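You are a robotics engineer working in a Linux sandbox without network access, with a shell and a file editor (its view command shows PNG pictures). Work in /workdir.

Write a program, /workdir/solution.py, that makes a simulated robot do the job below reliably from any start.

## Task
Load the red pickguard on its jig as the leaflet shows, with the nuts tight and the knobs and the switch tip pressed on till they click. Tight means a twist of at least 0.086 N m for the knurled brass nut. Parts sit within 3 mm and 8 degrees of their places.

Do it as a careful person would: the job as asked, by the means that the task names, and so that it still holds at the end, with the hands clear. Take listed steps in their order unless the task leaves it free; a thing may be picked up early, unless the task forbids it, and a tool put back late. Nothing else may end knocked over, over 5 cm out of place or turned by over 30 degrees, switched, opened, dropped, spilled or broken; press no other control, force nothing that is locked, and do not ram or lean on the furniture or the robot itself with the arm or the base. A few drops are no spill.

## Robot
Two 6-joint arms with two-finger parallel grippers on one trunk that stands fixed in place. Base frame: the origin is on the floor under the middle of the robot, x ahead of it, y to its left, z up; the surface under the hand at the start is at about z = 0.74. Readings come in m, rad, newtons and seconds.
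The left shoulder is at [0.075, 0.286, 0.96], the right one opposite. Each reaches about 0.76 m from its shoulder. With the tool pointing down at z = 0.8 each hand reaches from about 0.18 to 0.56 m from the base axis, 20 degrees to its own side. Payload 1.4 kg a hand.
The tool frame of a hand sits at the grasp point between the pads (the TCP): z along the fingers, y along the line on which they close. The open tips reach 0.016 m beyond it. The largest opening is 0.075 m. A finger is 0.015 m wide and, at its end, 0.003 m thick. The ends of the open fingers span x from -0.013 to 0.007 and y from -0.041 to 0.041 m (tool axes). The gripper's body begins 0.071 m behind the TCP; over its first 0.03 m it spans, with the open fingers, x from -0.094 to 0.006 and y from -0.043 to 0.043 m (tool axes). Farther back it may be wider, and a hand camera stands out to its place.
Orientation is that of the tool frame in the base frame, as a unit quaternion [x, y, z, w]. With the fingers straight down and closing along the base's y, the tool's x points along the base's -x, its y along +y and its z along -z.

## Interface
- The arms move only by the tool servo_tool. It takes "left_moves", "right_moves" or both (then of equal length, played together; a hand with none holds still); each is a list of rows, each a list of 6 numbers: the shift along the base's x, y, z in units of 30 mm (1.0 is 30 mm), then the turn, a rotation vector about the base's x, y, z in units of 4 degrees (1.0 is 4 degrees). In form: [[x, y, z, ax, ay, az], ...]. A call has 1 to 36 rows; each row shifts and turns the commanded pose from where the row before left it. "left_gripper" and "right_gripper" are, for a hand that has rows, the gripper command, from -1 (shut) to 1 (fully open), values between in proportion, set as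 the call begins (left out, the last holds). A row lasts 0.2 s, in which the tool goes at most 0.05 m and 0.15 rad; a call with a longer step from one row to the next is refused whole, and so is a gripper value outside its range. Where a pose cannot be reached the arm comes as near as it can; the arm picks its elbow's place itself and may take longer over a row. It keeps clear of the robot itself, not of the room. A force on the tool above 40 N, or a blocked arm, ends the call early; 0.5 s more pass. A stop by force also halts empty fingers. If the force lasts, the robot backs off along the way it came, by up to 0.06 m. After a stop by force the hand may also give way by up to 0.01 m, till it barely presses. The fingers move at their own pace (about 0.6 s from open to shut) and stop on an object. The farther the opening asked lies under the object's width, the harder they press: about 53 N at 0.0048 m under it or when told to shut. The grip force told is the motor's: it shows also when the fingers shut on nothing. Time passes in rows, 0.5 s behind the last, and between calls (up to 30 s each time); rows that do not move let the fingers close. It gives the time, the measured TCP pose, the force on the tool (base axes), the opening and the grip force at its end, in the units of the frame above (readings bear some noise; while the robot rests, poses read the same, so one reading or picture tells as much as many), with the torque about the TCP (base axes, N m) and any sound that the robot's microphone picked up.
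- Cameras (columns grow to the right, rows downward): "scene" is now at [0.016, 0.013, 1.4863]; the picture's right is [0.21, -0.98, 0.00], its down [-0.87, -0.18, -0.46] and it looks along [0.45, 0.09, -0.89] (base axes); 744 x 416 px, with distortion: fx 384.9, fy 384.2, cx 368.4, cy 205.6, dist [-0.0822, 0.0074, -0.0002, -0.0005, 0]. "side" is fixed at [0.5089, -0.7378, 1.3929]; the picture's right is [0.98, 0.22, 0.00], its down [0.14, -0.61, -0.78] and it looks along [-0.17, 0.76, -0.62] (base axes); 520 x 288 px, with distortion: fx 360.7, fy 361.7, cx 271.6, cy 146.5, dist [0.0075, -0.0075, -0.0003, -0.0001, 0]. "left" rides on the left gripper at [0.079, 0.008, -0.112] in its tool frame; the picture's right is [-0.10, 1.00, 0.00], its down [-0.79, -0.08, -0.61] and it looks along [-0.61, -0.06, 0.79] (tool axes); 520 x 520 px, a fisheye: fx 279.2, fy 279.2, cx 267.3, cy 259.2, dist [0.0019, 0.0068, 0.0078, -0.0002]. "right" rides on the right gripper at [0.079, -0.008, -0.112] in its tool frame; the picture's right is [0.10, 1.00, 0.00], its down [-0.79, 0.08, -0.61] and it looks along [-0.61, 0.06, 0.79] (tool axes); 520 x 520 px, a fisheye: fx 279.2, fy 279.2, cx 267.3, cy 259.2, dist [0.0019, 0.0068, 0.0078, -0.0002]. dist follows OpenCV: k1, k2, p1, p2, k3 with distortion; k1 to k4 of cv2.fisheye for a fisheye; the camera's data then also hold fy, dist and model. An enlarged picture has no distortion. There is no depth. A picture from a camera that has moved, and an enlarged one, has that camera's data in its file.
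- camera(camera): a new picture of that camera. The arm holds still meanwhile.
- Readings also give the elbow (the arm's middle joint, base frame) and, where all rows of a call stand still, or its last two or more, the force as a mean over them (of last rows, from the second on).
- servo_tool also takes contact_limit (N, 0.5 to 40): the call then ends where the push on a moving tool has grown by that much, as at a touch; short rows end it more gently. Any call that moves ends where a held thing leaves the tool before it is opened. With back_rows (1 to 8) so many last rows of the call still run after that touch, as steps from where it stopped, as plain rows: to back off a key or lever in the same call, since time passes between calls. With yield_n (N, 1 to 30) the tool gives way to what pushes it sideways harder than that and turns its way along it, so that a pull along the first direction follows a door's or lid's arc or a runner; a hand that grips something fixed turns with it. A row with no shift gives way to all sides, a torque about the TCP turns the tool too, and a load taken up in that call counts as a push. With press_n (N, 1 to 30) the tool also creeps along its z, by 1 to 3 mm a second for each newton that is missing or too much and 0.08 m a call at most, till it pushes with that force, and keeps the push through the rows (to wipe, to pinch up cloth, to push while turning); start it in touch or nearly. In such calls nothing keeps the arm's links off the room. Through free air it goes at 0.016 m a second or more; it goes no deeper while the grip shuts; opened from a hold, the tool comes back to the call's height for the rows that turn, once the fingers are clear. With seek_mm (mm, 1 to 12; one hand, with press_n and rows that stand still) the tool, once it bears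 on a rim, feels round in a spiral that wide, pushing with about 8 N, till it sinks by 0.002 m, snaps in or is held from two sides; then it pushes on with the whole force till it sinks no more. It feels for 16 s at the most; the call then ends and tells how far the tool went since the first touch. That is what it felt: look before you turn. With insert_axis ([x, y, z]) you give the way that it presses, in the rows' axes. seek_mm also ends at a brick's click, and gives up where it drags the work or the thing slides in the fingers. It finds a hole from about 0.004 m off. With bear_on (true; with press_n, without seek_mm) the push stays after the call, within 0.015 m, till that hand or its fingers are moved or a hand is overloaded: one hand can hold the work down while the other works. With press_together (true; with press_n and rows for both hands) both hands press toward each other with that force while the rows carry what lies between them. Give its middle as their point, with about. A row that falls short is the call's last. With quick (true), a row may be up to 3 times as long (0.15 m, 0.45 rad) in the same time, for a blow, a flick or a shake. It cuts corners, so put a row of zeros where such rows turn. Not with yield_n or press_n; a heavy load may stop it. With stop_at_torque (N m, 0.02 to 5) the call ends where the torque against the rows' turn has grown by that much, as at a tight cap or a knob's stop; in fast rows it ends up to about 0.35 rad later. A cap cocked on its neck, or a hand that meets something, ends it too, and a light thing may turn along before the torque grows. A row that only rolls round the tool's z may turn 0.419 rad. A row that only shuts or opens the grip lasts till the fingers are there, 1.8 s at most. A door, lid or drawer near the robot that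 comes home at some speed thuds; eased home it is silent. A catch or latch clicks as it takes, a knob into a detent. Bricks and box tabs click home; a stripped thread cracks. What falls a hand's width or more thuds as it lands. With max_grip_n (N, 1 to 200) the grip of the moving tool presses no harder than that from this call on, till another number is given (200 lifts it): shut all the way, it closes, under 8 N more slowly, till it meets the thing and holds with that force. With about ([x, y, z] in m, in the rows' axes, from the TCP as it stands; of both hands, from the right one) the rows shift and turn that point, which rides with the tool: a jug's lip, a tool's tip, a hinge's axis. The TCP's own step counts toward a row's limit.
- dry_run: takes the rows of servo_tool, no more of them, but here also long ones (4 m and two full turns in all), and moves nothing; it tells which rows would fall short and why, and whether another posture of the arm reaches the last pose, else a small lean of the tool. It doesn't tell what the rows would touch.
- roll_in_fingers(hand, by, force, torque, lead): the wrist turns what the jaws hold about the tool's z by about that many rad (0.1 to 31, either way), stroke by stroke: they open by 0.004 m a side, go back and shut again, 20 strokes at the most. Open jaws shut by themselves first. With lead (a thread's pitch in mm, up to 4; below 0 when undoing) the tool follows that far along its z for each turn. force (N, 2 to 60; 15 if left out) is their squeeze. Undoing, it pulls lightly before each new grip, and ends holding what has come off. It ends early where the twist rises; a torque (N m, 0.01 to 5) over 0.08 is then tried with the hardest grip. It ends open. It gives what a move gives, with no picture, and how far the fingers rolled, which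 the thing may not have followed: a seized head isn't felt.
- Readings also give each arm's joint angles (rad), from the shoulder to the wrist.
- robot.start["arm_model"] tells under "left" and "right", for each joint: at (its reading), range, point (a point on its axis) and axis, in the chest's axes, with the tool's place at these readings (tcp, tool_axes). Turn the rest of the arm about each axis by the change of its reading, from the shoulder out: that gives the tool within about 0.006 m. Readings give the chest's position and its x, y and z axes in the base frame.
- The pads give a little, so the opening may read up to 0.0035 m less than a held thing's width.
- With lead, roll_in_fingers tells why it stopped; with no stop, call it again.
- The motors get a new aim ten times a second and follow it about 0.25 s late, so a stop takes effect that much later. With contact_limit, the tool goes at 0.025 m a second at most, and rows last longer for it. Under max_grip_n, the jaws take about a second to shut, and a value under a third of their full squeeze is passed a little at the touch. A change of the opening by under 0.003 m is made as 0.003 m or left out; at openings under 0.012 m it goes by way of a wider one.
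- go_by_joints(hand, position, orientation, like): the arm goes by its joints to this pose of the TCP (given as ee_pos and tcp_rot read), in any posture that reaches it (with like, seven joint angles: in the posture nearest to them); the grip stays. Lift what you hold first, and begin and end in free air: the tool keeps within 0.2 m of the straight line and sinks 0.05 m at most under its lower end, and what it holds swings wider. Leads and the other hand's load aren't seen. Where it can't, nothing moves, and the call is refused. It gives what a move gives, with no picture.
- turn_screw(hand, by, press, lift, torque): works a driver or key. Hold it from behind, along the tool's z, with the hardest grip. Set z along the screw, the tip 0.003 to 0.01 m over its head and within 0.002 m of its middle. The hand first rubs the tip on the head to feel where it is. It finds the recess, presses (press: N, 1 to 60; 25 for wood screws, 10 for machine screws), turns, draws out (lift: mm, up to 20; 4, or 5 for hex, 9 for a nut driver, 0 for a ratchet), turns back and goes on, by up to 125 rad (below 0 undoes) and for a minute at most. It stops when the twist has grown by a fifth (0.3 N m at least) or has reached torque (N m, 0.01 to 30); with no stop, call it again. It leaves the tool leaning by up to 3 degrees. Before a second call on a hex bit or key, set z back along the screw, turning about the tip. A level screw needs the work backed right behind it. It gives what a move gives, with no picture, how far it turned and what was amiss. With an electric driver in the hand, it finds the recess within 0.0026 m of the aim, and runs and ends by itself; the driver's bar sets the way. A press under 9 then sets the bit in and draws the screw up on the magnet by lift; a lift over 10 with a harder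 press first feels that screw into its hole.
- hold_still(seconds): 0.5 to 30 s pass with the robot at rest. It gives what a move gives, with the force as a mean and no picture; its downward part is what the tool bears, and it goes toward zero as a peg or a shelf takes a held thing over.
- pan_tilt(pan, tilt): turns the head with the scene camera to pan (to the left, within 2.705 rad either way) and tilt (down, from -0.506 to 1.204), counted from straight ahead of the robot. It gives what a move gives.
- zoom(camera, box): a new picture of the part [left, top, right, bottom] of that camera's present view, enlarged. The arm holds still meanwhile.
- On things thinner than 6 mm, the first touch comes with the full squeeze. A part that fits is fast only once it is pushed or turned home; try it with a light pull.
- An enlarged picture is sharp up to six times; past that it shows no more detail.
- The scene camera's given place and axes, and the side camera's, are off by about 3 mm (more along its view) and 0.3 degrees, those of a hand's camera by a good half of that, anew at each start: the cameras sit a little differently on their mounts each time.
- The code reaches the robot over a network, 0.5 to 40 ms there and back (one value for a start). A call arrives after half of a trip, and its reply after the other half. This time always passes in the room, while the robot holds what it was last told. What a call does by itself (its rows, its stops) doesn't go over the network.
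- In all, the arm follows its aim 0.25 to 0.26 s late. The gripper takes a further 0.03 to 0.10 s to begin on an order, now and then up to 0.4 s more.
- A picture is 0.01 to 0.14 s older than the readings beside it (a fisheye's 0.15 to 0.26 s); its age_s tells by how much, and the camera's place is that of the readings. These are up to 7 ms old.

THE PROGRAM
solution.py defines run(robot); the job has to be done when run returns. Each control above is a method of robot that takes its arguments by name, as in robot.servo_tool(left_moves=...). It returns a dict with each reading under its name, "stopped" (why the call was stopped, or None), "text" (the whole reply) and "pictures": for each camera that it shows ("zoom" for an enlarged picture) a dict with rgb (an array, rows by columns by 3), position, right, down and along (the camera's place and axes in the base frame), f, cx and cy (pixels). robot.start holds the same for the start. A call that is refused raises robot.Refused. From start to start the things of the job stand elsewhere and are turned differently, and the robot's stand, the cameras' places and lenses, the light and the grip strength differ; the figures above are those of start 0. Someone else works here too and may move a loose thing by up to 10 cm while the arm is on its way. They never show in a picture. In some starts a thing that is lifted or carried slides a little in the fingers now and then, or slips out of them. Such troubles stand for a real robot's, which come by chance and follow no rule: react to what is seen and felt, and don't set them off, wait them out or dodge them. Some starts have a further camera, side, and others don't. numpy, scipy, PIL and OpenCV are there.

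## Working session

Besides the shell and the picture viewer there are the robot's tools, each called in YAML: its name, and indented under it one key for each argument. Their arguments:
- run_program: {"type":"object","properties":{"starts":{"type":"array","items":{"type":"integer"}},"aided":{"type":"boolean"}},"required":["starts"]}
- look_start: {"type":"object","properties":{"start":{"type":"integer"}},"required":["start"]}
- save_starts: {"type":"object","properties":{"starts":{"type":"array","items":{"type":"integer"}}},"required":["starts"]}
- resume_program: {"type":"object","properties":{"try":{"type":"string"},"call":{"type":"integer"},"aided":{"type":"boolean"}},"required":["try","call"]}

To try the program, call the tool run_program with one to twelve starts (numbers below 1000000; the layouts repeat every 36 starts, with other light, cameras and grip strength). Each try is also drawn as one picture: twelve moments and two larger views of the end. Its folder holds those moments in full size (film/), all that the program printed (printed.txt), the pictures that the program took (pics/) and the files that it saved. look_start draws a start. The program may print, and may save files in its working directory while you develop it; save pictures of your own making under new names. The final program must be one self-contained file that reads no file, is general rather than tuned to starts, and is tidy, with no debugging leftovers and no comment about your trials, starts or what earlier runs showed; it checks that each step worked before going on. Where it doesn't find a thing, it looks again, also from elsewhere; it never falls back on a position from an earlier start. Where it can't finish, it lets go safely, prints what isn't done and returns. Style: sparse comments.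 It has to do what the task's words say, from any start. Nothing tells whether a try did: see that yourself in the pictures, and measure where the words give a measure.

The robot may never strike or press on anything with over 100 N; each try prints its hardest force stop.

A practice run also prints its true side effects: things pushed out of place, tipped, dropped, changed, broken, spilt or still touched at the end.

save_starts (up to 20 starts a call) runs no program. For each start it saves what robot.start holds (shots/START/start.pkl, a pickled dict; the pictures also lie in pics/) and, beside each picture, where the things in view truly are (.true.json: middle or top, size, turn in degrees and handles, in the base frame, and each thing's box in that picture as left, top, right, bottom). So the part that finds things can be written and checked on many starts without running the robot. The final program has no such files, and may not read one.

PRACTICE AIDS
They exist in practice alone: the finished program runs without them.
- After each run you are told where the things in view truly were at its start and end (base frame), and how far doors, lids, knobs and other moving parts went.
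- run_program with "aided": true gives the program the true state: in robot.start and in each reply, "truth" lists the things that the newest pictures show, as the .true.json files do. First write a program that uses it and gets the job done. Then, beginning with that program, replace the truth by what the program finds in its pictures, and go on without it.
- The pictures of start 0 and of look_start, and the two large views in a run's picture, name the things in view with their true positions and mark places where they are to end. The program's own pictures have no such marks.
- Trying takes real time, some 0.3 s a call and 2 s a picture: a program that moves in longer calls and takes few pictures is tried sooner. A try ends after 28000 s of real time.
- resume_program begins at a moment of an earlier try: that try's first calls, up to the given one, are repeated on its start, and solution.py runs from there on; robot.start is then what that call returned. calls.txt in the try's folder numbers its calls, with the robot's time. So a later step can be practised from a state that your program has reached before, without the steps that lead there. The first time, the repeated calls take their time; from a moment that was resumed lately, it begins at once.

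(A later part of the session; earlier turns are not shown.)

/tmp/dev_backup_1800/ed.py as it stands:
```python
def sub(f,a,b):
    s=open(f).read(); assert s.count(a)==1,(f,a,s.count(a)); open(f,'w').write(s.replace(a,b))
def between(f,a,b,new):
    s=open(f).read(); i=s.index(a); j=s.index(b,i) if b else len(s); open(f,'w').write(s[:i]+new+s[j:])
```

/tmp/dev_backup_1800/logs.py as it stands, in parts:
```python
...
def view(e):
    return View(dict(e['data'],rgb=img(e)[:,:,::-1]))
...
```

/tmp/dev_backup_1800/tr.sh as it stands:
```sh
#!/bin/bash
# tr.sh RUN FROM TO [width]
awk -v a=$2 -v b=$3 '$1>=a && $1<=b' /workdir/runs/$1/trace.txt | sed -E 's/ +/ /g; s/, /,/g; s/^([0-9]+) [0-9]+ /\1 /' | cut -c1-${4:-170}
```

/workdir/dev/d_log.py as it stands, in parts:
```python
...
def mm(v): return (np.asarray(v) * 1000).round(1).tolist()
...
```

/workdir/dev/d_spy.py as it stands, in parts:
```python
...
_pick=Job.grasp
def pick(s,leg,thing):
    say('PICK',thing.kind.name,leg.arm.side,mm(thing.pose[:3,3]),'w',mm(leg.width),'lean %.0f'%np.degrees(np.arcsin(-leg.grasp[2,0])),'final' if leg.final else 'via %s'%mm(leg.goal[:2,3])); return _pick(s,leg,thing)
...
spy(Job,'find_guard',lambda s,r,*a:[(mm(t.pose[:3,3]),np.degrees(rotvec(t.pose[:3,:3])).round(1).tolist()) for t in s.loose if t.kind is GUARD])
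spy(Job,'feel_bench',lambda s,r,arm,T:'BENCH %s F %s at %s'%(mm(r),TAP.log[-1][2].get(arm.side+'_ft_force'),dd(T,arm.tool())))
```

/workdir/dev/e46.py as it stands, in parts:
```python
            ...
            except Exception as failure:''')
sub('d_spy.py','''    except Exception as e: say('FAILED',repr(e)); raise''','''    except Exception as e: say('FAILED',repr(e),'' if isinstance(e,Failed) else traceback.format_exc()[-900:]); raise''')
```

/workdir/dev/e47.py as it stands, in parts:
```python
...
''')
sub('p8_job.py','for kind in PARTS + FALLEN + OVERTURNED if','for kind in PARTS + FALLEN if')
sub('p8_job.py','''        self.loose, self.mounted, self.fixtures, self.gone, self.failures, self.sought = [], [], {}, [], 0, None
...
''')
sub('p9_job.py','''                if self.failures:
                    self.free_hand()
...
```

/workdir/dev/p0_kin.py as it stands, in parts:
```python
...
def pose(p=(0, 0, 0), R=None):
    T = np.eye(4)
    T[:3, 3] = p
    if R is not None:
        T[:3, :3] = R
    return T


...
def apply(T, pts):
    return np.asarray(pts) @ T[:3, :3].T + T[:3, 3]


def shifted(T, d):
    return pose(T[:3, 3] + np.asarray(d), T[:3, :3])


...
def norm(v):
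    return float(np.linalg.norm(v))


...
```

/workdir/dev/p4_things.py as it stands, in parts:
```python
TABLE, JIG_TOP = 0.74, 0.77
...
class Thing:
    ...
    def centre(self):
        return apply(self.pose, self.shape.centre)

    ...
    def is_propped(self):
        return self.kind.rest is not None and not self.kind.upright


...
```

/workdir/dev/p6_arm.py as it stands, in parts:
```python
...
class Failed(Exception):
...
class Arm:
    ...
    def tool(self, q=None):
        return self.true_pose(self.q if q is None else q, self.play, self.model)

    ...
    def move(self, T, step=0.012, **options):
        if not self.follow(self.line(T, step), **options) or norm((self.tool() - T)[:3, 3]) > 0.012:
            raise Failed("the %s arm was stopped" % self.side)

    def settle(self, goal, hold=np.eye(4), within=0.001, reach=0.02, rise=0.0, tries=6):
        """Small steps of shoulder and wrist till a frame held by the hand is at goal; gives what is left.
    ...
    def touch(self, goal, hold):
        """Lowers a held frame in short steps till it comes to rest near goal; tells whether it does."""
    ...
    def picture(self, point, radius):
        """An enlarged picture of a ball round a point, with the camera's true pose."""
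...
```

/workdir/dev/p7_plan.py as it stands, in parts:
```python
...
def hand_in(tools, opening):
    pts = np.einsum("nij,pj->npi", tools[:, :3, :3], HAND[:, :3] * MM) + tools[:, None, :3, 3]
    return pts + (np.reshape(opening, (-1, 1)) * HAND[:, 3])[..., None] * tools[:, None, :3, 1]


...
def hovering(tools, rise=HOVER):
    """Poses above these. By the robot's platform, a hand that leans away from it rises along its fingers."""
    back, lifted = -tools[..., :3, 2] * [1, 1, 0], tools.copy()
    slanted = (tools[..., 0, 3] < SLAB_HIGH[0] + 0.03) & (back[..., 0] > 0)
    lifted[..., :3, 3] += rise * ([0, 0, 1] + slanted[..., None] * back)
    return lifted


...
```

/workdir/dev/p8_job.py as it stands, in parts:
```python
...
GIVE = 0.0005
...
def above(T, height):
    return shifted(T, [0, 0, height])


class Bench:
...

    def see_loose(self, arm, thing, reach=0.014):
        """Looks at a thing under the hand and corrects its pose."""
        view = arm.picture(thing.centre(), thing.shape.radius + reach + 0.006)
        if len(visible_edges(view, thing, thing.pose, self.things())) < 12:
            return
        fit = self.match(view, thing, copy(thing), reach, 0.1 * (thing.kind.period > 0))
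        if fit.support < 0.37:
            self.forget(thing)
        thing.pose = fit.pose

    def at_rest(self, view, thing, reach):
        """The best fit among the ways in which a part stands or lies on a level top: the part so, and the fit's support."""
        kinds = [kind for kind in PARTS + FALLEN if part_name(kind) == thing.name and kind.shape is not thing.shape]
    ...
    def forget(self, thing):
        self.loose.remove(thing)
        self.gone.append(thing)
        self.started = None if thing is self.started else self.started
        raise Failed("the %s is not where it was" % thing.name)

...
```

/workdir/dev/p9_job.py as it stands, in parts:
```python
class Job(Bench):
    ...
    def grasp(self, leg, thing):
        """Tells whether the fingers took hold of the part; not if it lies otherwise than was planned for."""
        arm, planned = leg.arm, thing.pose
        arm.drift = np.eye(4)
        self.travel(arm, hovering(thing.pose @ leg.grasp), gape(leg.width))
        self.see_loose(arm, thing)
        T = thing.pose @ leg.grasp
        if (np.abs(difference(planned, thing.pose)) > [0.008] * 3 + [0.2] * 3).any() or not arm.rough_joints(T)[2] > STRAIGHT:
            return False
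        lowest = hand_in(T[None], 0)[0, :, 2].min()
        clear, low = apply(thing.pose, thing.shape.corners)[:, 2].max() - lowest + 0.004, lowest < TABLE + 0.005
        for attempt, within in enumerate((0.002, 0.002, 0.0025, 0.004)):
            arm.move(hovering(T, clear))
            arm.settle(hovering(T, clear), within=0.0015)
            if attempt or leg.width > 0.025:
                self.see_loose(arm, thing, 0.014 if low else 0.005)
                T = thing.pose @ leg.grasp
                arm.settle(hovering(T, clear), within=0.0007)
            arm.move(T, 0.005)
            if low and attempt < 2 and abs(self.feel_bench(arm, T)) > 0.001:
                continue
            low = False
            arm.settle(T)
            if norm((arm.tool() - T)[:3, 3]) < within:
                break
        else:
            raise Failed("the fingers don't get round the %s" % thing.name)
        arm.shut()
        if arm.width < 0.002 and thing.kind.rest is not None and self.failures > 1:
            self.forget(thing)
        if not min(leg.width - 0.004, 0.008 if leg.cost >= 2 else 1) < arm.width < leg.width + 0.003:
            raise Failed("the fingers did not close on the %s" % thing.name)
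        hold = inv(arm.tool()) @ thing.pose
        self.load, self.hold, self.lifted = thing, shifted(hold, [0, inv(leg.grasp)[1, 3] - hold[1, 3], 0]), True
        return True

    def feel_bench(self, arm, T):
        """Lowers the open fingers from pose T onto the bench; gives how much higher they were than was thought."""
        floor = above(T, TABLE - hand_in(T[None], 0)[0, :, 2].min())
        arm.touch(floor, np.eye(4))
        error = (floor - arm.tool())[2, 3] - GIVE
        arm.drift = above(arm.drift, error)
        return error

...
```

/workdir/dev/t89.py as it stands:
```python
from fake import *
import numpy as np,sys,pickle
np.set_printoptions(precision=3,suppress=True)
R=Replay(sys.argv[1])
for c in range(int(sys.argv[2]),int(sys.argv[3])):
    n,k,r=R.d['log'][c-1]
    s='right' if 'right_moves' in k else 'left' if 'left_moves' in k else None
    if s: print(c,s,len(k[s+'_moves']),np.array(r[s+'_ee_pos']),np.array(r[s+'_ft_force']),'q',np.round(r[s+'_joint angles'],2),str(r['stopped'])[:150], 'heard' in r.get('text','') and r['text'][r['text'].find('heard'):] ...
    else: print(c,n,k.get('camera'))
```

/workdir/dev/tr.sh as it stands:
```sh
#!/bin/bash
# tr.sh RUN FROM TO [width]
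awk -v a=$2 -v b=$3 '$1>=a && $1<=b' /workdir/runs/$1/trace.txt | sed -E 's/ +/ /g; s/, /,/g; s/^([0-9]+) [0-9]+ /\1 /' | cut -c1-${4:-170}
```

```bash
cd /workdir/dev && ./tr.sh 046_start58 78 158 170; python t89.py 046_start58 84 104 | cut -c1-200
```

```text
78 fit fit_mounted sup 0.81 n 444 [0.5,-0.3,0.9] [0.0,-0.2,0.0]
78 calibrate (0) 9 of 9 [-7,0,5,10,-1,-21,3,1,0,-3,-9,-1,-2,-1,3,2,-1,0,0,0,0,7,9,0]
78 fit find_fingers sup 0.72 n 1008 [1.8,1.4,-2.1] [-0.1,-0.0,0.2]
78 find_fingers (0) [1.8,1.4,-2.1]
78 calibrate (0) 9 of 9 [-7,-2,6,11,-1,-22,3,2,0,-4,-9,-1,-2,-1,2,2,-1,-1,0,1,0,6,7,0]
78 look_round (0) pickgua(438,198,761|-3) coil(241,-386,740|75) coil(250,-111,740|58) coil(649,-313,740|151) cover(524,-283,740|67) cover(346,-321,740|6) cover(514,-392,7
78 PICK nut right [328.8,-256.1,740.0] w 15.0 lean -0 final
80 grip (1) 27.1
82 fit match sup 0.57 n 76 [-0.2,-0.1,1.2] [-0.1,0.0,-0.1]
82 fit match sup 0.57 n 76 [0.1,0.6,1.1] [-0.1,0.0,-0.0]
83 move (1) [-0.8,0.2,0.2] [0.0,-0.0,-0.2]
83 settle (0) err 0.8 at [-0.8,0.2,0.2] [0.0,-0.0,-0.2]
84 move (1) [-3.2,0.2,-0.4] [0.0,0.5,0.1]
88 touch (4) True [-3.0,0.1,0.3] [-0.0,0.6,0.2]
88 feel_bench (4) BENCH -0.8 F [-1.8,-0.6,5.2] at [-3.0,0.1,-2.2] [-0.0,0.6,0.2]
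94 settle (6) err 2.6 at [2.6,0.2,0.5] [-0.0,-0.9,0.4]
95 move (1) [0.5,0.2,0.1] [-0.0,-0.2,0.2]
95 settle (0) err 0.6 at [0.5,0.2,0.1] [-0.0,-0.2,0.2]
97 fit match sup 0.60 n 76 [-0.1,0.4,0.3] [-0.1,0.0,0.0]
97 fit match sup 0.66 n 76 [-0.1,1.1,2.1] [-0.2,0.0,-0.0]
98 settle (1) err 0.2 at [0.1,-0.1,0.0] [0.5,-0.0,0.1]
99 move (1) [-1.0,0.4,0.3] [-0.2,0.1,0.1]
100 settle (1) err 0.5 at [-0.3,0.4,0.1] [-0.2,-0.1,0.1]
102 grip (1) 14.5
103 ! servo_tool stopped in row 1 (right hand): the held thing left the tool; the commanded pose is now the measured one
103 grip (1) 0.0
103 FAILED Failed('the fingers did not close on the nut') 
106 grip (1) 11.0
107 move (1) [0.1,-0.2,-1.4] [-0.1,0.1,0.0]
107 PICK nut right [387.2,-247.9,740.0] w 15.0 lean -0 final
110 fit match sup 0.58 n 76 [-0.3,-0.2,1.4] [-0.1,0.0,0.0]
110 fit match sup 0.58 n 76 [0.3,0.6,1.4] [-0.1,0.0,0.0]
111 move (1) [-0.9,-0.5,-0.1] [0.0,0.4,0.0]
111 settle (0) err 1.1 at [-0.9,-0.5,-0.1] [0.0,0.4,0.0]
112 move (1) [-1.2,-0.3,-0.2] [0.0,0.4,-0.0]
116 touch (4) True [-2.3,0.0,0.0] [0.1,0.8,-0.0]
116 feel_bench (4) BENCH -0.5 F [-2.0,0.2,4.9] at [-2.3,0.0,-2.5] [0.1,0.8,-0.0]
122 settle (6) err 2.6 at [2.6,0.1,-0.3] [0.2,-0.5,-0.0]
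123 move (1) [0.4,-0.2,-0.6] [-0.0,-0.2,-0.0]
123 settle (0) err 0.4 at [0.4,-0.2,-0.6] [-0.0,-0.2,-0.0]
125 fit match sup 0.66 n 76 [-0.0,1.3,1.4] [-0.1,-0.1,-0.0]
125 fit match sup 0.66 n 76 [0.0,1.0,1.4] [-0.1,-0.1,-0.0]
126 settle (1) err 0.3 at [-0.2,-0.3,-0.1] [0.3,-0.1,-0.0]
127 move (1) [-1.7,-0.3,0.0] [-0.1,0.5,0.0]
129 settle (2) err 1.0 at [-0.9,-0.3,0.1] [-0.1,0.3,0.0]
131 grip (1) 14.5
132 grip (1) 13.8
133 ! servo_tool stopped in row 3 (right hand): the held thing left the tool; the commanded pose is now the measured one
133 FAILED Failed('the right arm was stopped') 
136 grip (1) 11.0
137 move (1) [-0.4,-0.3,-0.3] [-0.1,0.0,-0.0]
137 PICK nut right [455.8,-166.9,740.0] w 15.0 lean -0 final
140 fit match sup 0.56 n 76 [-0.1,-0.4,0.4] [-0.0,0.0,0.1]
140 fit match sup 0.56 n 76 [0.1,0.3,0.4] [-0.0,0.0,0.1]
141 move (1) [0.2,-0.9,-0.3] [-0.2,0.0,-0.2]
141 settle (0) err 0.9 at [0.2,-0.9,-0.3] [-0.2,0.0,-0.2]
142 move (1) [-1.2,-0.0,0.7] [0.2,0.3,0.1]
146 touch (4) True [-0.7,0.0,-0.1] [0.2,0.2,-0.0]
146 feel_bench (4) BENCH -0.4 F [-1.5,-0.4,5.7] at [-0.7,0.0,-1.5] [0.2,0.2,-0.0]
147 settle (1) err 0.4 at [-0.4,0.1,-0.9] [0.2,0.1,-0.0]
149 grip (1) 15.6
150 grip (1) 14.9
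152 see_held sup 0.60 n 52 [0.4,-0.1,0.0] [-0.5,-0.6,-0.0]
155 move (1) [-1.9,0.5,0.3] [0.1,0.3,0.1]
158 grip (1) 25.7
84 right 3 [ 0.325 -0.255  0.757] [ 0.2  0.2 -0.1] q [0.   0.4  0.   2.38 0.37 1.57 1.54] None 
85 right 1 [ 0.325 -0.255  0.756] [-1.2 -0.5  2.8] q [0.   0.4  0.   2.38 0.36 1.57 1.54] None 
86 right 1 [ 0.325 -0.255  0.756] [-1.7 -0.7  3.4] q [0.   0.4  0.   2.38 0.36 1.57 1.54] None 
87 right 1 [ 0.325 -0.255  0.756] [-2.1  0.1  5. ] q [0.   0.4  0.   2.38 0.36 1.57 1.54] None 
88 right 1 [ 0.325 -0.255  0.756] [-1.8 -0.6  5.2] q [0.   0.4  0.   2.37 0.37 1.57 1.54] None 
89 right 1 [ 0.325 -0.255  0.756] [-0.8 -0.4  0. ] q [0.   0.4  0.   2.37 0.37 1.57 1.54] None 
90 right 1 [ 0.327 -0.256  0.756] [ 0.5 -0.1 -0.3] q [0.   0.4  0.   2.38 0.36 1.57 1.53] None 
91 right 1 [ 0.329 -0.255  0.757] [ 0.   0.7 -0.2] q [0.   0.4  0.   2.38 0.35 1.57 1.53] None 
92 right 1 [ 0.329 -0.255  0.757] [ 0.3  0.6 -0.7] q [0.   0.4  0.   2.38 0.35 1.57 1.53] None 
93 right 1 [ 0.331 -0.255  0.759] [ 0.6  0.4 -0.9] q [0.   0.39 0.   2.38 0.35 1.57 1.53] None 
94 right 1 [ 0.331 -0.255  0.759] [ 0.1  0.  -0.4] q [0.   0.39 0.   2.38 0.35 1.57 1.53] None 
95 right 2 [ 0.329 -0.256  0.767] [ 1.3  0.  -0.1] q [-0.    0.36  0.    2.37  0.4   1.57  1.54] None 
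96 right 1 [ 0.329 -0.256  0.767] [ 0.1 -0.6  0. ] q [-0.    0.36  0.    2.37  0.4   1.57  1.54] None 
97 zoom right
98 right 1 [ 0.328 -0.255  0.769] [-0.5 -0.3  0.5] q [-0.    0.35  0.    2.37  0.41  1.56  1.54] None 
99 right 3 [ 0.327 -0.253  0.76 ] [-0.4  0.6 -0.5] q [0.01 0.38 0.   2.37 0.38 1.57 1.55] None 
100 right 1 [ 0.327 -0.253  0.76 ] [-0.1 -1.4 -0.2] q [0.01 0.38 0.   2.38 0.37 1.57 1.55] None 
101 right 1 [ 0.327 -0.253  0.76 ] [-0.5 -1.4  0.5] q [0.01 0.38 0.   2.38 0.38 1.57 1.55] None 
102 right 1 [ 0.327 -0.253  0.76 ] [ 0.1 -0.1  0. ] q [0.01 0.38 0.   2.38 0.38 1.57 1.55] None 
103 right 1 [ 0.326 -0.252  0.762] [ 0.8 -0.7  0. ] q [0.01 0.38 0.   2.37 0.39 1.57 1.55] stopped in row 1 (right hand): the held thing left the tool; the commanded pose is now the measured one 
```

```bash
cd /workdir/dev && grep -n "NUT\b\|NUT =" p4_things.py; sed -n 1,60p p7_plan.py
```

```text
99:NUT = Kind("nut", Shape([lathe((7.5, 0), (7.5, 4.4), (7.0, 5))], [mark(ring(4.9, 16), 5), mark(ring(7.0, 28), 5), hollow(ring(4.9, 16))]),
113:NUT_ON_EDGE = lying(NUT, (0, 90, 0), PI, [Grip(ACROSS, 15, 0.6, along(0, 4.4, 5))])
114:NUT_UPSIDE_DOWN = lying(NUT_ON_EDGE, (0, 90, 0), 0, [Grip(ACROSS, 15, 0.6, along(0, 1)), Grip(ROUND, 15, 0.6, cost=0.3)])._replace(shape=NUT.shape)
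115:PARTS = (COIL, COVER, SWITCH, POT, KNOB, NUT, LYING_TIP, TIP)
124:SHINY = (POT.name, SWITCH.name, NUT.name, KNOB.name)


CELL = 0.001
MAP_LOW, MAP_SIZE = np.array([0.0, -0.75]), (1000, 1600)
SLAB_LOW, SLAB_HIGH = np.array([-0.3, -0.435, 0.798]), np.array([0.163, 0.435, 0.863])
HAND_FAR = np.linalg.norm(HAND[:, [0, 2]] - [2, 16], axis=1) * MM
LEANS = np.radians([-40, -30, -22, -12, 0, 12, 22, 32, 42, 50, 55, 59])
HOVER = 0.028
# The elbow's bend under which the arm follows badly.
STRAIGHT = 0.6


def map_cells(xy):
    return np.round((np.asarray(xy)[..., :2] - MAP_LOW) / CELL).astype(np.int32)


class Relief:
    """The heights of all that stands on the table, and copies of them that are widened by some mm."""

    def __init__(self, ground, things):
        self.heights = ground.copy()
        for thing in things:
            for solid in thing.shape.solids:
                corners = apply(thing.pose, solid.corners)
                cells = map_cells(corners)
                low = np.clip(cells.min(0), 0, MAP_SIZE)
                patch = self.heights[low[0]:cells[:, 0].max() + 1, low[1]:cells[:, 1].max() + 1]
                if patch.size:
                    mask = cv2.fillConvexPoly(np.zeros(patch.shape, np.uint8), cv2.convexHull((cells - low)[:, ::-1].astype(np.int32)), 1)
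                    patch[mask > 0] = np.maximum(patch[mask > 0], corners[:, 2].max())
        self.widened = {}

    def height(self, pts, spread):
        if spread not in self.widened:
            self.widened[spread] = cv2.dilate(self.heights, cv2.getStructuringElement(cv2.MORPH_ELLIPSE, (2 * spread + 1,) * 2))
        cells = np.clip(map_cells(pts), 0, np.array(MAP_SIZE) - 1)
        return self.widened[spread][cells[..., 0], cells[..., 1]]

    def room(self, tools, opening, spread=2):
        """How far each of these hands could sink before it comes too near to anything."""
        pts = hand_in(tools, opening)
        near = HAND_FAR < 0.045
        gaps = [pts[:, part, 2] - self.height(pts[:, part], s) - 0.05 * np.maximum(HAND_FAR[part] - 0.012, 0)
                for part, s in ((near, spread), (~near, spread + 6))]
        return np.minimum(gaps[0].min(1), gaps[1].min(1))


def hand_in(tools, opening):
    pts = np.einsum("nij,pj->npi", tools[:, :3, :3], HAND[:, :3] * MM) + tools[:, None, :3, 3]
    return pts + (np.reshape(opening, (-1, 1)) * HAND[:, 3])[..., None] * tools[:, None, :3, 1]


def body_gap(arm, tools, opening):
    """Distance from the robot's own platform, shoulder and upper arm, by the worse of the true pose and the read one."""
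    def from_line(pts, a, b):
        along = np.clip(((pts - a) * (b - a)).sum(-1) / ((b - a) ** 2).sum(-1), 0, 1)
        return np.linalg.norm(pts - a - along[..., None] * (b - a), axis=-1)

    def gaps_of(poses, q, openings):
        pts, root = hand_in(poses, openings), ARM_ROOT[arm.side]
```

```bash
cd /workdir/dev && sed -n 1,212p p4_things.py | cut -c1-190
```

```text
TABLE, JIG_TOP = 0.74, 0.77
POLES = (np.arange(6) - 2.5) * 10.4
COIL_SPOTS = [(82, 34, 90), (22, 34, 90), (-38, 34, 80)]
POT_SPOTS = [(-38, -39, -90), (-83, -49, -90), (-118, -75, -90)]
SWITCH_SPOT = (14, -58, 40)
PEGS = [(116, 78), (120, -46), (-30, -84), (-70, 88)]
GUARD_FACE = np.array([
    [136.8, 87.7], [80.5, 99.3], [-85.7, 99.3], [-85.7, 75.8], [-64, 75.8], [-64, -7.2], [-108.8, -7.2],
    [-138.2, -38.6], [-138.2, -100.5], [24.5, -100.5], [74.6, -62.4], [136.8, -62.4], [136.8, -30.2],
    [119.4, 4.8], [107.1, 4.8], [107.1, 63.9], [136.8, 63.9]])


def jig_shape():
    marks = [mark(box(296, 220), 0, 1, 6.0), mark(rectangle(-127, -113, 11.3, 86.6), 0, 0, 5.0)]
    marks += [mark(placed(tapered(42.5, 11, 27.1, 4.3), *spot), 0, -1, 3.0) for spot in COIL_SPOTS]
    for spot in POT_SPOTS:
        marks += [mark(placed(ring(12.9, 12)[2:11], *spot), 0, -1, 3.0, closed=False),
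                  mark(placed(rectangle(10, 19, -9.5, 9.5), *spot), 0, -1, 3.0, closed=False)]
    marks += [mark(placed(box(40.9, 13), *SWITCH_SPOT), 0, -1, 3.0)] + [mark(ring(7, 16, peg), 5) for peg in PEGS]
    return Shape([], marks, bulk=[prism(box(296, 220), -30, 0)] + [prism(ring(7, 12, peg), 0, 5) for peg in PEGS])


def guard_shape():
    marks = [mark(GUARD_FACE, 2.3, -1, 4.0), mark(placed(box(30, 4.4), *SWITCH_SPOT), 2.3)]
    marks += [mark(placed(stadium(71.8, 19.6, 6), *spot), 2.3, 0, 3.0) for spot in COIL_SPOTS]
    marks += [mark(ring(5.1, 12, spot[:2]), 2.3) for spot in POT_SPOTS]
    pieces = [[0, 1, 2, 3, 16], [4, 5, 14, 15], [5, 6, 7, 8, 9, 10], [5, 10, 11, 12, 13]]
    return Shape([], marks, bulk=[prism(GUARD_FACE[piece], 0, 2.3) for piece in pieces])


def leaflet_shape():
    face = np.array([[0, -211, 0], [153, -211, 261], [153, 211, 261], [0, 211, 0]], float)
    normal = unit(np.array([-261, 0, 153.0]))
    rim = [row for a, b in zip(face, np.roll(face, -1, 0)) for row in line_samples(a, b, 8.0, 1, normal, normal, 1)]
    depths = (0, 4, 10, 18, 28, 40, 60, 90, 120, 153)
    slices = [[[x, y, z] for x in pair for y in (-211, 211) for z in (-1, x * 261 / 153)] for pair in zip(depths, depths[1:])]
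    return Shape([], [np.array(rim)], bulk=slices + [prism(rectangle(153, 200, -211, 211), 0, 261)])


def lying(kind, tilt, period, grips):
    R = rot(np.radians(tilt))
    corners = kind.shape.corners @ R.T
    rest = pose(-np.r_[(corners.min(0) + corners.max(0))[:2] / 2, corners[:, 2].min()], R)
    return Kind("lying " + kind.name, kind.shape.moved(rest), period, kind.colour, grips, kind, rest)


def hollow(outline):
    return mark(outline, 0, -1, face=(0, 0, -1))


def along(*places):
    return [(x, 0) for x in places]


def across(*places):
    return [(0, y) for y in places]


# A grip: directions of closing in degrees, width, height of the fingertips, and places on the part, in mm.
# From a cost of 1 on it only serves to fetch a part that can't be taken otherwise.
Grip = namedtuple("Grip", "directions width tips places cost", defaults=(along(0), 0.0))
# A kind's colour is in tones against the jig's wood.
# A part that lies is a kind of its own, which a quarter turn makes the upright one.
Kind = namedtuple("Kind", "name shape period colour grips upright rest", defaults=(None, (), None, None))
ROUND, ACROSS, LENGTHWISE = tuple(range(0, 360, 15)), (90, 270), (0, 180)
FINE, ASKEW = tuple(range(0, 360, 5)), (60, 75, 105, 120, 240, 255, 285, 300)
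MIDDLE, ENDS = along(0, -10, 10), along(0, -10, 10, -18, 18, -25, 25)

JIG = Kind("jig", jig_shape(), 2 * PI)
LEAFLET = Kind("leaflet", leaflet_shape(), 2 * PI)
STAND = Kind("stand", Shape([prism(box(196, 118), -22, -0.5)], step=50), 2 * PI)
BAR = Kind("bar", Shape([prism(box(152, 28), 0, 14)], creases=False, step=4.0), PI)
SLAB = Shape([prism(rectangle(-200, 163, -435, 435), 798, 863)], step=500)
HORN = [(-75, 87.5)]
GUARD = Kind("pickguard", guard_shape(), 2 * PI, None, [Grip((88, 268), 25, -3, HORN), Grip((88, 268), 25, 0.3, HORN, 1.0)])
COIL = Kind("coil", Shape(
    [prism(tapered(42, 10.5, 27, 4.2), 0, 2.5), prism(stadium(64.8, 13.2), 2.5, 16.6), prism(stadium(65.3, 13.6), 16.6, 18)],
    [mark(ring(2.65, 10, (x, 0)), 18.7, 1) for x in POLES], creases=False),
    PI, (-1.1, -0.16, 0.07), [Grip(ACROSS, 14, 11.5, MIDDLE), Grip(LENGTHWISE, 65.6, 11.5, cost=0.3),
                              Grip(ACROSS, 14, 13.5, ENDS, 1.0), Grip(LENGTHWISE, 65.6, 13.5, cost=1.2),
                              Grip(ASKEW, 21, 13, ENDS, 2.0)])
COVER = Kind("cover", Shape(
    [loft((stadium(70.7, 18.6), 0), (stadium(70.7, 18.6), 17), (stadium(68.7, 16.6), 18.05))],
    [mark(ring(2.57, 10, (x, 0)), 18.05, -1) for x in POLES] + [hollow(stadium(66.4, 14.3))]),
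    PI, (-0.02, -0.16, 0.02), [Grip(ACROSS, 18.4, 8, MIDDLE), Grip(LENGTHWISE, 70.4, 8, cost=0.7),
                               Grip(ACROSS, 18.4, 12.5, ENDS, 1.0), Grip(LENGTHWISE, 70.4, 12.5, cost=1.5),
                               Grip(ASKEW, 26, 12, ENDS, 2.0)])
POT = Kind("pot", Shape(
    [lathe((11.8, 0), (11.8, 10.6)), lathe((11.7, 10.6), (11.7, 13.5)), prism(rectangle(6, 18.2, -9.1, 9.1), 8.3, 10.6),
     lathe((4.7, 13.5), (4.7, 21.6), n=16), lathe((2.9, 21.6), (2.9, 34.9), (2.2, 36), n=12)]),
    2 * PI, (-0.5, -0.14, 0.06), [Grip(ROUND[12:], 9.5, 15.3), Grip(ROUND[:12], 9.5, 15.3, cost=0.5), Grip(FINE, 5.8, 25, cost=1.2)])
SWITCH = Kind("switch", Shape(
    [prism(box(39.7, 11.9), 4, 19.5), prism(box(39.7, 11.9), 19.5, 28.9), prism(box(49.9, 12), 28.9, 29.7),
     prism(box(6.7, 2), 29.7, 36.8), lathe((1.4, 36.8), (1.4, 45.1), (0.5, 45.7), n=10)], bulk=[prism(box(38, 10), 0, 4)]),
    PI, (-0.5, -0.29, 0.01), [Grip(ACROSS, 12, 24, MIDDLE), Grip(LENGTHWISE, 50, 25, cost=0.5),
                             Grip(ASKEW, 19, 24, along(0, -14, 14), 2.0)])
NUT = Kind("nut", Shape([lathe((7.5, 0), (7.5, 4.4), (7.0, 5))], [mark(ring(4.9, 16), 5), mark(ring(7.0, 28), 5), hollow(ring(4.9, 16))]),
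           0, (-0.58, -0.17, 0.03), [Grip(ROUND, 15, 0.6), Grip(FINE, 15, 1.6, cost=1.2)])
KNOB = Kind("knob", Shape([lathe((9.5, 0), (9.5, 15.5), (8.25, 17.3), (4, 18.7))],
                          [mark(ring(9.5, 28), 15.5), mark(ring(8.25, 28), 17.3), hollow(ring(3.2, 14))]),
            0, (-0.23, -0.36, 0.05), [Grip(ROUND, 19, 4), Grip(FINE, 19, 11, cost=1.2)])
TIP = Kind("switch tip", Shape([lathe((5.3, 0), (5.9, 0.7), (5.9, 13.9), (4.8, 15.7), (2.3, 16.9), n=20)],
                                 [hollow(ring(1.7, 10)), hollow(ring(2.5, 10))], step=1.5, creases=False),
           0, (0.06, -0.16, 0.02), [Grip(ROUND, 11.8, 3)])
LEVER = Kind("lever", Shape([], [mark(ring(1.4, 24), 45, 1, 0.4), mark(box(7, 2.3), 36.9, 1, 1.0)], bulk=[lathe((1.4, 37), (1.4, 44.9), n=10)]), PI)
LYING_TIP = lying(TIP, (0, 90, 0), 2 * PI, [Grip(ACROSS, 11.8, 1, along(0, 2, 4, 6)), Grip(LENGTHWISE, 16.9, 1, cost=1.0),
                                              Grip(ROUND, 18.5, 1, cost=2.0)])
LYING_COIL = lying(COIL, (102, 0, 0), 2 * PI, [Grip(LENGTHWISE, 65.6, 3, across(-2, -4)), Grip(ACROSS, 19, 6, MIDDLE, 0.3)])
LYING_COVER = lying(COVER, (90, 0, 0), 2 * PI, [Grip(LENGTHWISE, 70.4, 3, across(0, -3)), Grip(ACROSS, 18, 8, MIDDLE, 0.3)])
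LYING_KNOB = lying(KNOB, (0, 90, 0), 2 * PI, [Grip(ACROSS, 19, 3, along(0, 2, 4)), Grip(LENGTHWISE, 18.7, 4, cost=1.0)])
NUT_ON_EDGE = lying(NUT, (0, 90, 0), PI, [Grip(ACROSS, 15, 0.6, along(0, 4.4, 5))])
NUT_UPSIDE_DOWN = lying(NUT_ON_EDGE, (0, 90, 0), 0, [Grip(ACROSS, 15, 0.6, along(0, 1)), Grip(ROUND, 15, 0.6, cost=0.3)])._replace(shape=NUT.shape)
PARTS = (COIL, COVER, SWITCH, POT, KNOB, NUT, LYING_TIP, TIP)
FALLEN = (LYING_COIL, LYING_COVER, LYING_KNOB, NUT_ON_EDGE,
          lying(SWITCH, (90, 0, 0), 2 * PI, [Grip(LENGTHWISE, 39.7, 1, across(10, 13))]),
          lying(POT, (88.9, 14.1, 0), 2 * PI, [Grip((9, 189), 9.5, 8, [(-1.7, -1.2)])]),
          lying(POT, (-88.9, 14.1, 0), 2 * PI, [Grip((171, 351), 9.5, 8, [(-1.7, 1.2)])])._replace(name="pot on its other side"),
          lying(LYING_COIL, (78, 0, 0), PI, [Grip(LENGTHWISE, 65.6, 3), Grip(ACROSS, 21, 12, MIDDLE, 0.3)]),
          lying(LYING_COVER, (90, 0, 0), PI, [Grip(LENGTHWISE, 70.4, 3), Grip(ACROSS, 18.4, 8, MIDDLE, 0.3)]),
          lying(LYING_KNOB, (0, 90, 0), 0, [Grip(ACROSS, 19, 5), Grip(ROUND, 19, 5, cost=0.3)]),
          lying(LYING_TIP, (0, 90, 0), 0, [Grip(ACROSS, 11.8, 5), Grip(ROUND, 11.8, 5, cost=0.3)]))
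SHINY = (POT.name, SWITCH.name, NUT.name, KNOB.name)
TOPS = {"jig": 0.0, "pickguard": 0.0023, "bar": 0.014}


def part_name(kind):
    return part_name(kind.upright) if kind.upright else kind.name


class Thing:
    def __init__(self, kind, T):
        self.name, self.seat, self.unsure = part_name(kind), None, bool(kind.upright)
        self.become(kind, T)

    def become(self, kind, T):
        self.kind, self.shape, self.pose = kind, kind.shape, T

    def centre(self):
        return apply(self.pose, self.shape.centre)

    def near(self, things, distance):
        return any(norm(thing.centre() - self.centre()) < distance for thing in things)

    def is_propped(self):
        return self.kind.rest is not None and not self.kind.upright


def propped(kind, T):
    """A part that leans on something in a pose of its own. Any narrow place that is no wedge will do to fetch it from there."""
    tilted, grips = lying(kind, np.degrees(rotvec(T[:3, :3])), 2 * PI, []), []
    pts, top = tilted.shape.edges[:, :3] / MM, 2 * tilted.shape.centre[2] / MM
    for tips in np.linspace(0.6, max(top - 6, 0.6), 7):
        options = []
        for direction, offset in product(ROUND, (0, -5, 5)):
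            turn = rot_z(np.radians(direction))
            ahead, aside, height = (pts @ turn).T
            band, upper = (ahead[(height > tips + rise) & (np.abs(aside - offset) < 7)] for rise in (0, 3))
            if len(upper) > 3 and 8 < np.ptp(band) < 71:
                cost = 2 + 0.015 * (np.ptp(band) + abs(tips - 0.3 * top) + 2 * abs(offset)) + 0.3 * (np.ptp(band) - np.ptp(upper))
                options.append(Grip([direction], np.ptp(band), tips, [turn[:2, :2] @ [(band.min() + band.max()) / 2, offset]], cost))
        grips += sorted(options, key=lambda grip: grip.cost)[:14]
    return Thing(tilted._replace(name=kind.name, grips=grips, upright=None), T @ inv(tilted.rest))


FINGER_SIDE = np.array([[7, 16], [-3, 16], [-55, -36], [-94, -48], [-94, -71], [7, -71]], float)


def finger_thickness(x, z):
    return np.interp(16 - z, [0, 25, 60, 87], [3, 8, 27, 27])


def finger_solid():
    inner = [[x, 0, z] for x, z in FINGER_SIDE[[0, 1, 2, 5]]] + [[-55, 0, -71]]
    return Solid(inner + [[7, 3, 16], [-3, 3, 16], [7, 30, -45], [-55, 22, -45], [7, 30, -71]])


FINGER = finger_solid()
PALM = Solid(prism(rectangle(-96, 8, -65, 65), -220, -64))


def hand_hides(eye, pts, opening):
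    """Which points, in the tool's axes, lie behind the fingers or the palm."""
    hidden = PALM.hides(eye, pts, 0.002)
    for flip in ([1, 1, 1], [1, -1, 1]):
        shift = [0, opening / 2, 0]
        hidden |= FINGER.hides(eye * flip - shift, pts * flip - shift, 0.0012)
    return hidden


def hand_points():
    """Points on the hand in mm, and for each how far it moves with the opening."""
    rim = np.vstack([np.linspace(a, b, n, endpoint=False) for a, b, n in zip(
        FINGER_SIDE, np.roll(FINGER_SIDE, -1, 0), (3, 9, 4, 2, 4, 1))] + [[[7, z] for z in (-45, -30, -15, -5, 3, 9, 13)]])
    fingers = [[x, s * y, z, s / 2] for x, z in rim for s in (1, -1) for y in (0, finger_thickness(x, z))]
    body = [[x, y, z, 0] for x in (-94, -60, -27, 6) for y in np.array([-43, -15, 15, 43]) * (1.3 if x > -90 else 1)
            for z in (-71, -101)]
    body += [[x, y, z, 0] for z, r in ((-125, 32), (-165, 42), (-205, 45)) for x, y in ring(r, 8, (-44, 0))]
    body += [[x, y, z, 0] for x in (64, 94) for y in (-22, 0, 22) for z in (-103, -133)] + [[35, 0, -115, 0]]
    return np.array(fingers + body, float)


def finger_edges():
    """The outline of the two dark fingertips when they are fully open."""
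    lines = np.array([[-23, 0.33, -4, -4, -0.16, 15], [-2, 0.23, 16, 5, 0.23, 16], [6.1, 0.2, 16, 6.1, 2.2, 16], [6, 3.2, 13, 6, 6.75, -7]])
    return np.array([row for side in (1, -1) for a, b in (lines.reshape(-1, 2, 3) + [0, 37.45, 0]) * [1, side, 1]
                     for row in line_samples(a, b, 1.0, side, (0, 0, 1), (0, 0, 1), 1)])


HAND, FINGER_EDGES = hand_points(), finger_edges()
FINGERTIP = np.array([0.002, 0.0, 0.016])
```

```bash
cd /workdir/dev && python - <<'E'
from ed import *
between('p9_job.py','        lowest = hand_in(T[None], 0)[0, :, 2].min()\n        clear, low','        else:\n            raise Failed("the fingers don','''        lowest = hand_in(T[None], 0)[0, :, 2].min()
        clear = apply(thing.pose, thing.shape.corners)[:, 2].max() - lowest + 0.004
        low = lowest - 0.002 < thing.pose[2, 3] < TABLE + 0.005 and not thing.is_propped()
        felt = low and self.feel_bench(arm, T, clear)
        for attempt, within in enumerate((0.002, 0.0025, 0.004)):
            arm.move(hovering(T, clear))
            arm.settle(hovering(T, clear), within=0.0015)
            if attempt or felt or leg.width > 0.025:
                self.see_loose(arm, thing, 0.005, felt)
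                T = thing.pose @ leg.grasp
                arm.settle(hovering(T, clear), within=0.0007)
            arm.move(T, 0.005)
            arm.settle(T)
            if norm((arm.tool() - T)[:3, 3]) < within:
                break
''')
between('p9_job.py','    def feel_bench(','    def pick(','''    def feel_bench(self, arm, T, clear):
        """Sets the open fingers on the bench round a low part, to learn how high the hand truly is; tells whether it did."""
        floor = above(T, TABLE - hand_in(T[None], 0)[0, :, 2].min())
        arm.move(hovering(T, clear))
        arm.settle(hovering(T, clear), within=0.0015)
        arm.move(above(floor, 0.002), 0.005)
        if not arm.touch(floor, np.eye(4)) or abs(error := (floor - arm.tool())[2, 3] - GIVE) > 0.004:
            return False
        arm.drift = above(arm.drift, error)
        return True

''')
between('p8_job.py','    def see_loose(','        view = arm.picture(thing.centre(), thing.shape.radius + reach + 0.006)','''    def see_loose(self, arm, thing, reach=0.014, on_bench=False):
        """Corrects the pose of a thing under the hand. Where the bench has been felt, its level tells how far off the thing is."""
''')
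sub('p8_job.py','''            self.forget(thing)
        thing.pose = fit.pose

    def at_rest''','''            self.forget(thing)
        ray = (fit.pose - view.T)[:3, 3]
        thing.pose = shifted(fit.pose, on_bench * (TABLE - fit.pose[2, 3]) * ray / ray[2])

    def at_rest''')
sub('d_spy.py',"""lambda s,r,arm,T:'BENCH %s F %s at %s'%(mm(r),""","""lambda s,r,arm,T,c:'BENCH %s %s F %s at %s'%(r,mm(arm.drift[2,3]),""")
E
grep -n "def hovering" -A12 p7_plan.py; cat p5_g_detect.py | cut -c1-170
```

```text
121:def hovering(tools, rise=HOVER):
122-    """Poses above these. By the robot's platform, a hand that leans away from it rises along its fingers."""
123-    back, lifted = -tools[..., :3, 2] * [1, 1, 0], tools.copy()
124-    slanted = (tools[..., 0, 3] < SLAB_HIGH[0] + 0.03) & (back[..., 0] > 0)
125-    lifted[..., :3, 3] += rise * ([0, 0, 1] + slanted[..., None] * back)
126-    return lifted
127-
128-
129-def blind(tools, rise):
130-    """Whether the robot's platform hides the place of the fingertips from the camera of a hand this much higher."""
131-    tips, sights = tools[:, :3, :3] @ FINGERTIP + tools[:, :3, 3], tools[:, :3, :3] @ (CAMERA_PLACE - FINGERTIP) + [0, 0, rise]
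132-    share = np.minimum((SLAB_HIGH[2] - tips[:, 2]) / np.maximum(sights[:, 2], 0.001), 1)
133-    return (np.abs(tips + share[:, None] * sights)[:, :2] < SLAB_HIGH[:2] + 0.012).all(1)


def silhouette(view, shape, T, corner=(0, 0), size=None):
    mask = np.zeros(size or (view.h, view.w), np.uint8)
    for solid in shape.solids:
        uv = np.clip(view.project(apply(T, solid.corners)) - corner, -2e4, 2e4)
        cv2.fillConvexPoly(mask, cv2.convexHull(np.round(uv * 8).astype(np.int32)), 1, shift=3)
    return mask


def widened(mask, cells):
    return cv2.dilate(mask, cv2.getStructuringElement(cv2.MORPH_ELLIPSE, (2 * cells + 1,) * 2))


def running_median(image, reach, axis):
    pad = [(reach * (k == axis),) * 2 for k in range(3)]
    window = np.sort(np.lib.stride_tricks.sliding_window_view(np.pad(image, pad, constant_values=np.nan), 2 * reach + 1, axis))
    return np.nan_to_num(np.take_along_axis(window, np.isfinite(window).sum(-1, keepdims=True) // 2, -1)[..., 0], nan=9.0)


def standing_out(flat, bare):
    """From 0 to 1, how unlike the bench a pixel is, whose colour runs in stripes along or across it."""
    image = tones(flat, 0.7)
    bench, gaps = np.where(bare[..., None] > 0, image, np.nan), []
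    for axis, sparse in enumerate((bench[::6], bench[:, ::6])):
        usual = cv2.resize(running_median(sparse, 15, axis), (flat.w, flat.h), interpolation=cv2.INTER_NEAREST)
        gaps.append(np.linalg.norm((image - usual) * np.float32([1, 1.5, 2]), axis=-1))
    return np.clip((np.minimum(*gaps) - 0.08) / 0.2, 0, 1) * bare


def window(image, centre, half):
    return cv2.getRectSubPix(image, (2 * half + 1,) * 2, tuple(map(float, centre)))


def match_kind(flat, odd, kind, level, uv, span):
    """The best pose for this kind near a pixel of the level picture, by its edges and by the patch that it covers."""
    best, point = (1.1, None), flat.on_plane(uv, level + kind.shape.centre[2])
    half = int(1.5 * kind.shape.radius / flat.cell) + 6
    patch, tries = window(odd, uv, half + span), []
    for yaw in np.arange(0, kind.period or 0.01, min(0.003 / kind.shape.radius, 0.3)):
        T = flat_pose(*(point - rot_z(yaw) @ kind.shape.centre)[:2], level, yaw)
        inside = silhouette(flat, kind.shape, T, uv - half, (2 * half + 1,) * 2)
        round_it = widened(inside, 5) - widened(inside, 1)
        template = (inside / max(inside.sum(), 1) - round_it / max(round_it.sum(), 1)).astype(np.float32)
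        tries.append((T, cv2.matchTemplate(patch, template, cv2.TM_CCORR)))
    enough = max(0.1, max(scores.max() for _, scores in tries) - 0.25)
    for T, scores in tries:
        if scores.max() > enough:
            samples = kind.shape.edges[kind.shape.shown(apply(inv(T), flat.T[:3, 3]))]
            scores += 2 * cv2.GaussianBlur(shift_scores(flat, T, samples[::1 + len(samples) // 120], 1, span), (0, 0), 0.6)
            row, column = np.unravel_index(scores.argmax(), scores.shape)
            if scores[row, column] > best[0]:
                there = flat.on_plane(uv + [column - span, row - span], point[2])
                best = (float(scores[row, column]), shifted(T, there - point))
    return best


def wood_tone(view, jig):
    uv = view.project(apply(jig.pose, np.mgrid[-0.14:0.14:0.005, -0.1:0.1:0.005, 0:1].reshape(3, -1).T))
    return np.median(view.sample(uv[view.inside(uv)], tones(view, 0.7)), 0)


def colour_misfit(view, thing, wood):
    inner = cv2.erode(silhouette(view, thing.shape, thing.pose), np.ones((3, 3), np.uint8)) > 0
    if not inner.any():
        return np.inf
    miss = tones(view, 0.7)[inner].mean(0) - wood - thing.kind.colour
    spread = [0.5 if miss[0] > 0 and thing.name in SHINY else 0.2, 0.045 if thing.name == TIP.name else 0.12, 0.07]
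    return float(((miss / spread) ** 2).sum())


def green_beside(view, thing):
    """Whether the green of the switch shows outside the outline that it is thought to have."""
    if thing.name != SWITCH.name:
        return False
    pixel = norm(thing.centre() - view.T[:3, 3]) / view.f[0]
    gap = cv2.distanceTransform(1 - silhouette(view, thing.shape, thing.pose), cv2.DIST_L2, 3) * pixel
    green = tones(view, 0.7)[..., 2] - view.arm.wood[2] < -0.15
    return np.sum(green & (gap > 0.002) & (gap < 0.025)) * pixel ** 2 > 40 * MM ** 2


def in_view(flat, view, things, level, support):
    """The pixels of a level picture that show the bench, or the top of a support, with nothing known in front."""
    hidden = silhouette(flat, SLAB, np.eye(4))
    for thing in things:
        if support is None or (thing is not support and apply(thing.pose, thing.shape.corners)[:, 2].max() > level):
            hidden |= silhouette(flat, thing.shape, thing.pose)
    if view.tool is not None:
        pts = flat.on_plane(np.stack(np.meshgrid(np.arange(0, flat.w, 4), np.arange(0, flat.h, 4)), -1), level)
        back = inv(view.tool)
        hand = hand_hides(apply(back, view.T[:3, 3]), apply(back, pts.reshape(-1, 3)), view.width).reshape(pts.shape[:2])
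        hidden |= widened(cv2.resize(hand.astype(np.uint8), (flat.w, flat.h)), 4)
    for outline in support.shape.marks[1:] if support else ():
        cv2.fillConvexPoly(hidden, cv2.convexHull(flat.project(apply(support.pose, outline[:, :3])).round().astype(np.int32)), 1)
    bare = (1 - widened(hidden, 2)) * flat.covered
    return bare if support is None else bare * silhouette(flat, support.shape, support.pose)


def find_parts(views, low, high, wanted, kinds, things, wood, support=None):
    """Looks in pictures from one place for the parts whose names are wanted, on the bench or on top of a support."""
    level = TABLE if support is None else support.pose[2, 3] + TOPS[support.name]
    flat = level_view(views, level, np.subtract(low, 0.03), np.add(high, 0.03), 0.001)
    odd = standing_out(flat, in_view(flat, views[0], things, level, support)).astype(np.float32)
    found = []

    @cache
    def rate(name, x, y, w, h, area):
        kind, uv = next(kind for kind in PARTS + kinds if kind.name == name), np.array([x + w // 2, y + h // 2])
        point = flat.on_plane(uv, level)
        if area < 0.5 * (kind.shape.radius / flat.cell) ** 2 or (point[:2] < low).any() or (point[:2] > high).any():
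            return 0.0, None
        score, T = match_kind(flat, odd, kind, level, uv, int(np.clip(max(w, h) / 2 - 500 * kind.shape.radius, 8, 60)))
        if T is None:
            return 0.0, None
        thing = Thing(kind, T)
        view = max(views, key=lambda view: np.minimum(view.project(point), [view.w, view.h] - view.project(point)).min())
        fit = fit_thing(view, thing, things, world_prior(T, [0.002, 0.002, 0.0001], [0.001, 0.001, 0.08]), (4, 3, 2.5))
        thing.pose = fit.pose
        return score + 2 * fit.support - 0.25 * max(0.0, colour_misfit(flat, thing, wood) - 2), thing

    def lacking(kind):
        return wanted.count(part_name(kind)) > sum(thing.name == part_name(kind) for thing in found)

    def best_match(kind):
        solid = cv2.morphologyEx((odd > 0.5).astype(np.uint8), cv2.MORPH_OPEN, np.ones((3, 3), np.uint8))
        patches = [tuple(patch) for patch in cv2.connectedComponentsWithStats(widened(solid, 2))[2][1:]]
        for patch in sorted(patches, key=lambda patch: -rate(kind.name, *patch)[0]):
            merit, thing = rate(kind.name, *patch)
            if merit < 2.3 or thing.near(found + [other for other in things if other.kind.colour], 0.01):
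                continue
            rivals = (rate(rival.name, *patch) for rival in PARTS if lacking(rival) and part_name(rival) != part_name(kind) and merit < 3.5)
            if not any(other > merit and norm(rival.centre() - thing.centre()) < 0.012 for other, rival in rivals):
                return thing

    for kind in kinds:
        while lacking(kind) and (thing := best_match(kind)):
            found.append(thing)
            odd *= 1 - widened(silhouette(flat, thing.shape, thing.pose), 3)
    return found


def attitudes(kind, roll):
    """Turns that between them come near to any way in which a part that has rolled so far can lie."""
    yaws = np.arange(0, PI, min(0.003 / kind.shape.radius, 0.26))
    pitches = np.arange(-2, 3) * 0.28 if kind.period == PI else [0]
    spins = np.arange(6) * PI / 3 if kind is POT else [0]
    return [rot_z(yaw) @ rot_y(pitch) @ rot_x(roll) @ rot_z(spin) for yaw, pitch, spin in product(yaws, pitches, spins)]


def find_any_way(views, kind, point, levels, reach, others):
    """A part that may lie any way round near a point, on one of these levels, from a picture from above and one from aside."""
    trial, (first, second), middle, fits = Thing(kind, np.eye(4)), views, kind.shape.centre, []
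    twins, rolls = [other for other in others if other.name == kind.name], np.arange(18) * PI / 9

    def outline(view, T):
        return kind.shape.edges[kind.shape.shown(apply(inv(T), view.T[:3, 3]))][::2]

    def fitted(T, reaches=(12, 8, 5, 3)):
        return fit_pose(views, lambda view, T: visible_edges(view, trial, T, others), T, T, [0.005] * 3 + [0.15] * 3, reaches)

    def best(count):
        return [fit.pose for fit in sorted(fits, key=lambda fit: -fit.support * min(fit.count, 2 * len(outline(first, fit.pose))))[:count]]

    for level, roll in product(levels, rolls):
        starts = []
        for R in attitudes(kind, roll):
            T = pose(np.r_[(point - R @ middle)[:2], level - (kind.shape.corners @ R[2]).min()], R)
            score, trial.pose = best_shift(first, [T], outline, reach, 4)
            if score > 0 and not trial.near(twins, 0.012):
                starts.append((score, trial.pose))
        for _, T in sorted(starts, key=lambda pair: -pair[0])[:6]:
            ray = apply(T, middle) - first.T[:3, 3]
            deeper = [shifted(T, dz * ray / ray[2]) for dz in np.arange(-0.012, 0.022, 0.003)]
            fits.append(fitted(max(deeper, key=lambda T: shift_scores(second, T, outline(second, T), 4, 1).max())))
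    fits += [fitted(T @ pose(middle, rot_x(roll)) @ pose(-middle)) for T in best(1) for roll in rolls]
    fits = [fitted(T, (8, 5, 3, 2.5)) for T in best(12)]
    return [thing for thing in (propped(kind, T) for T in best(3)) if thing.kind.grips]
```

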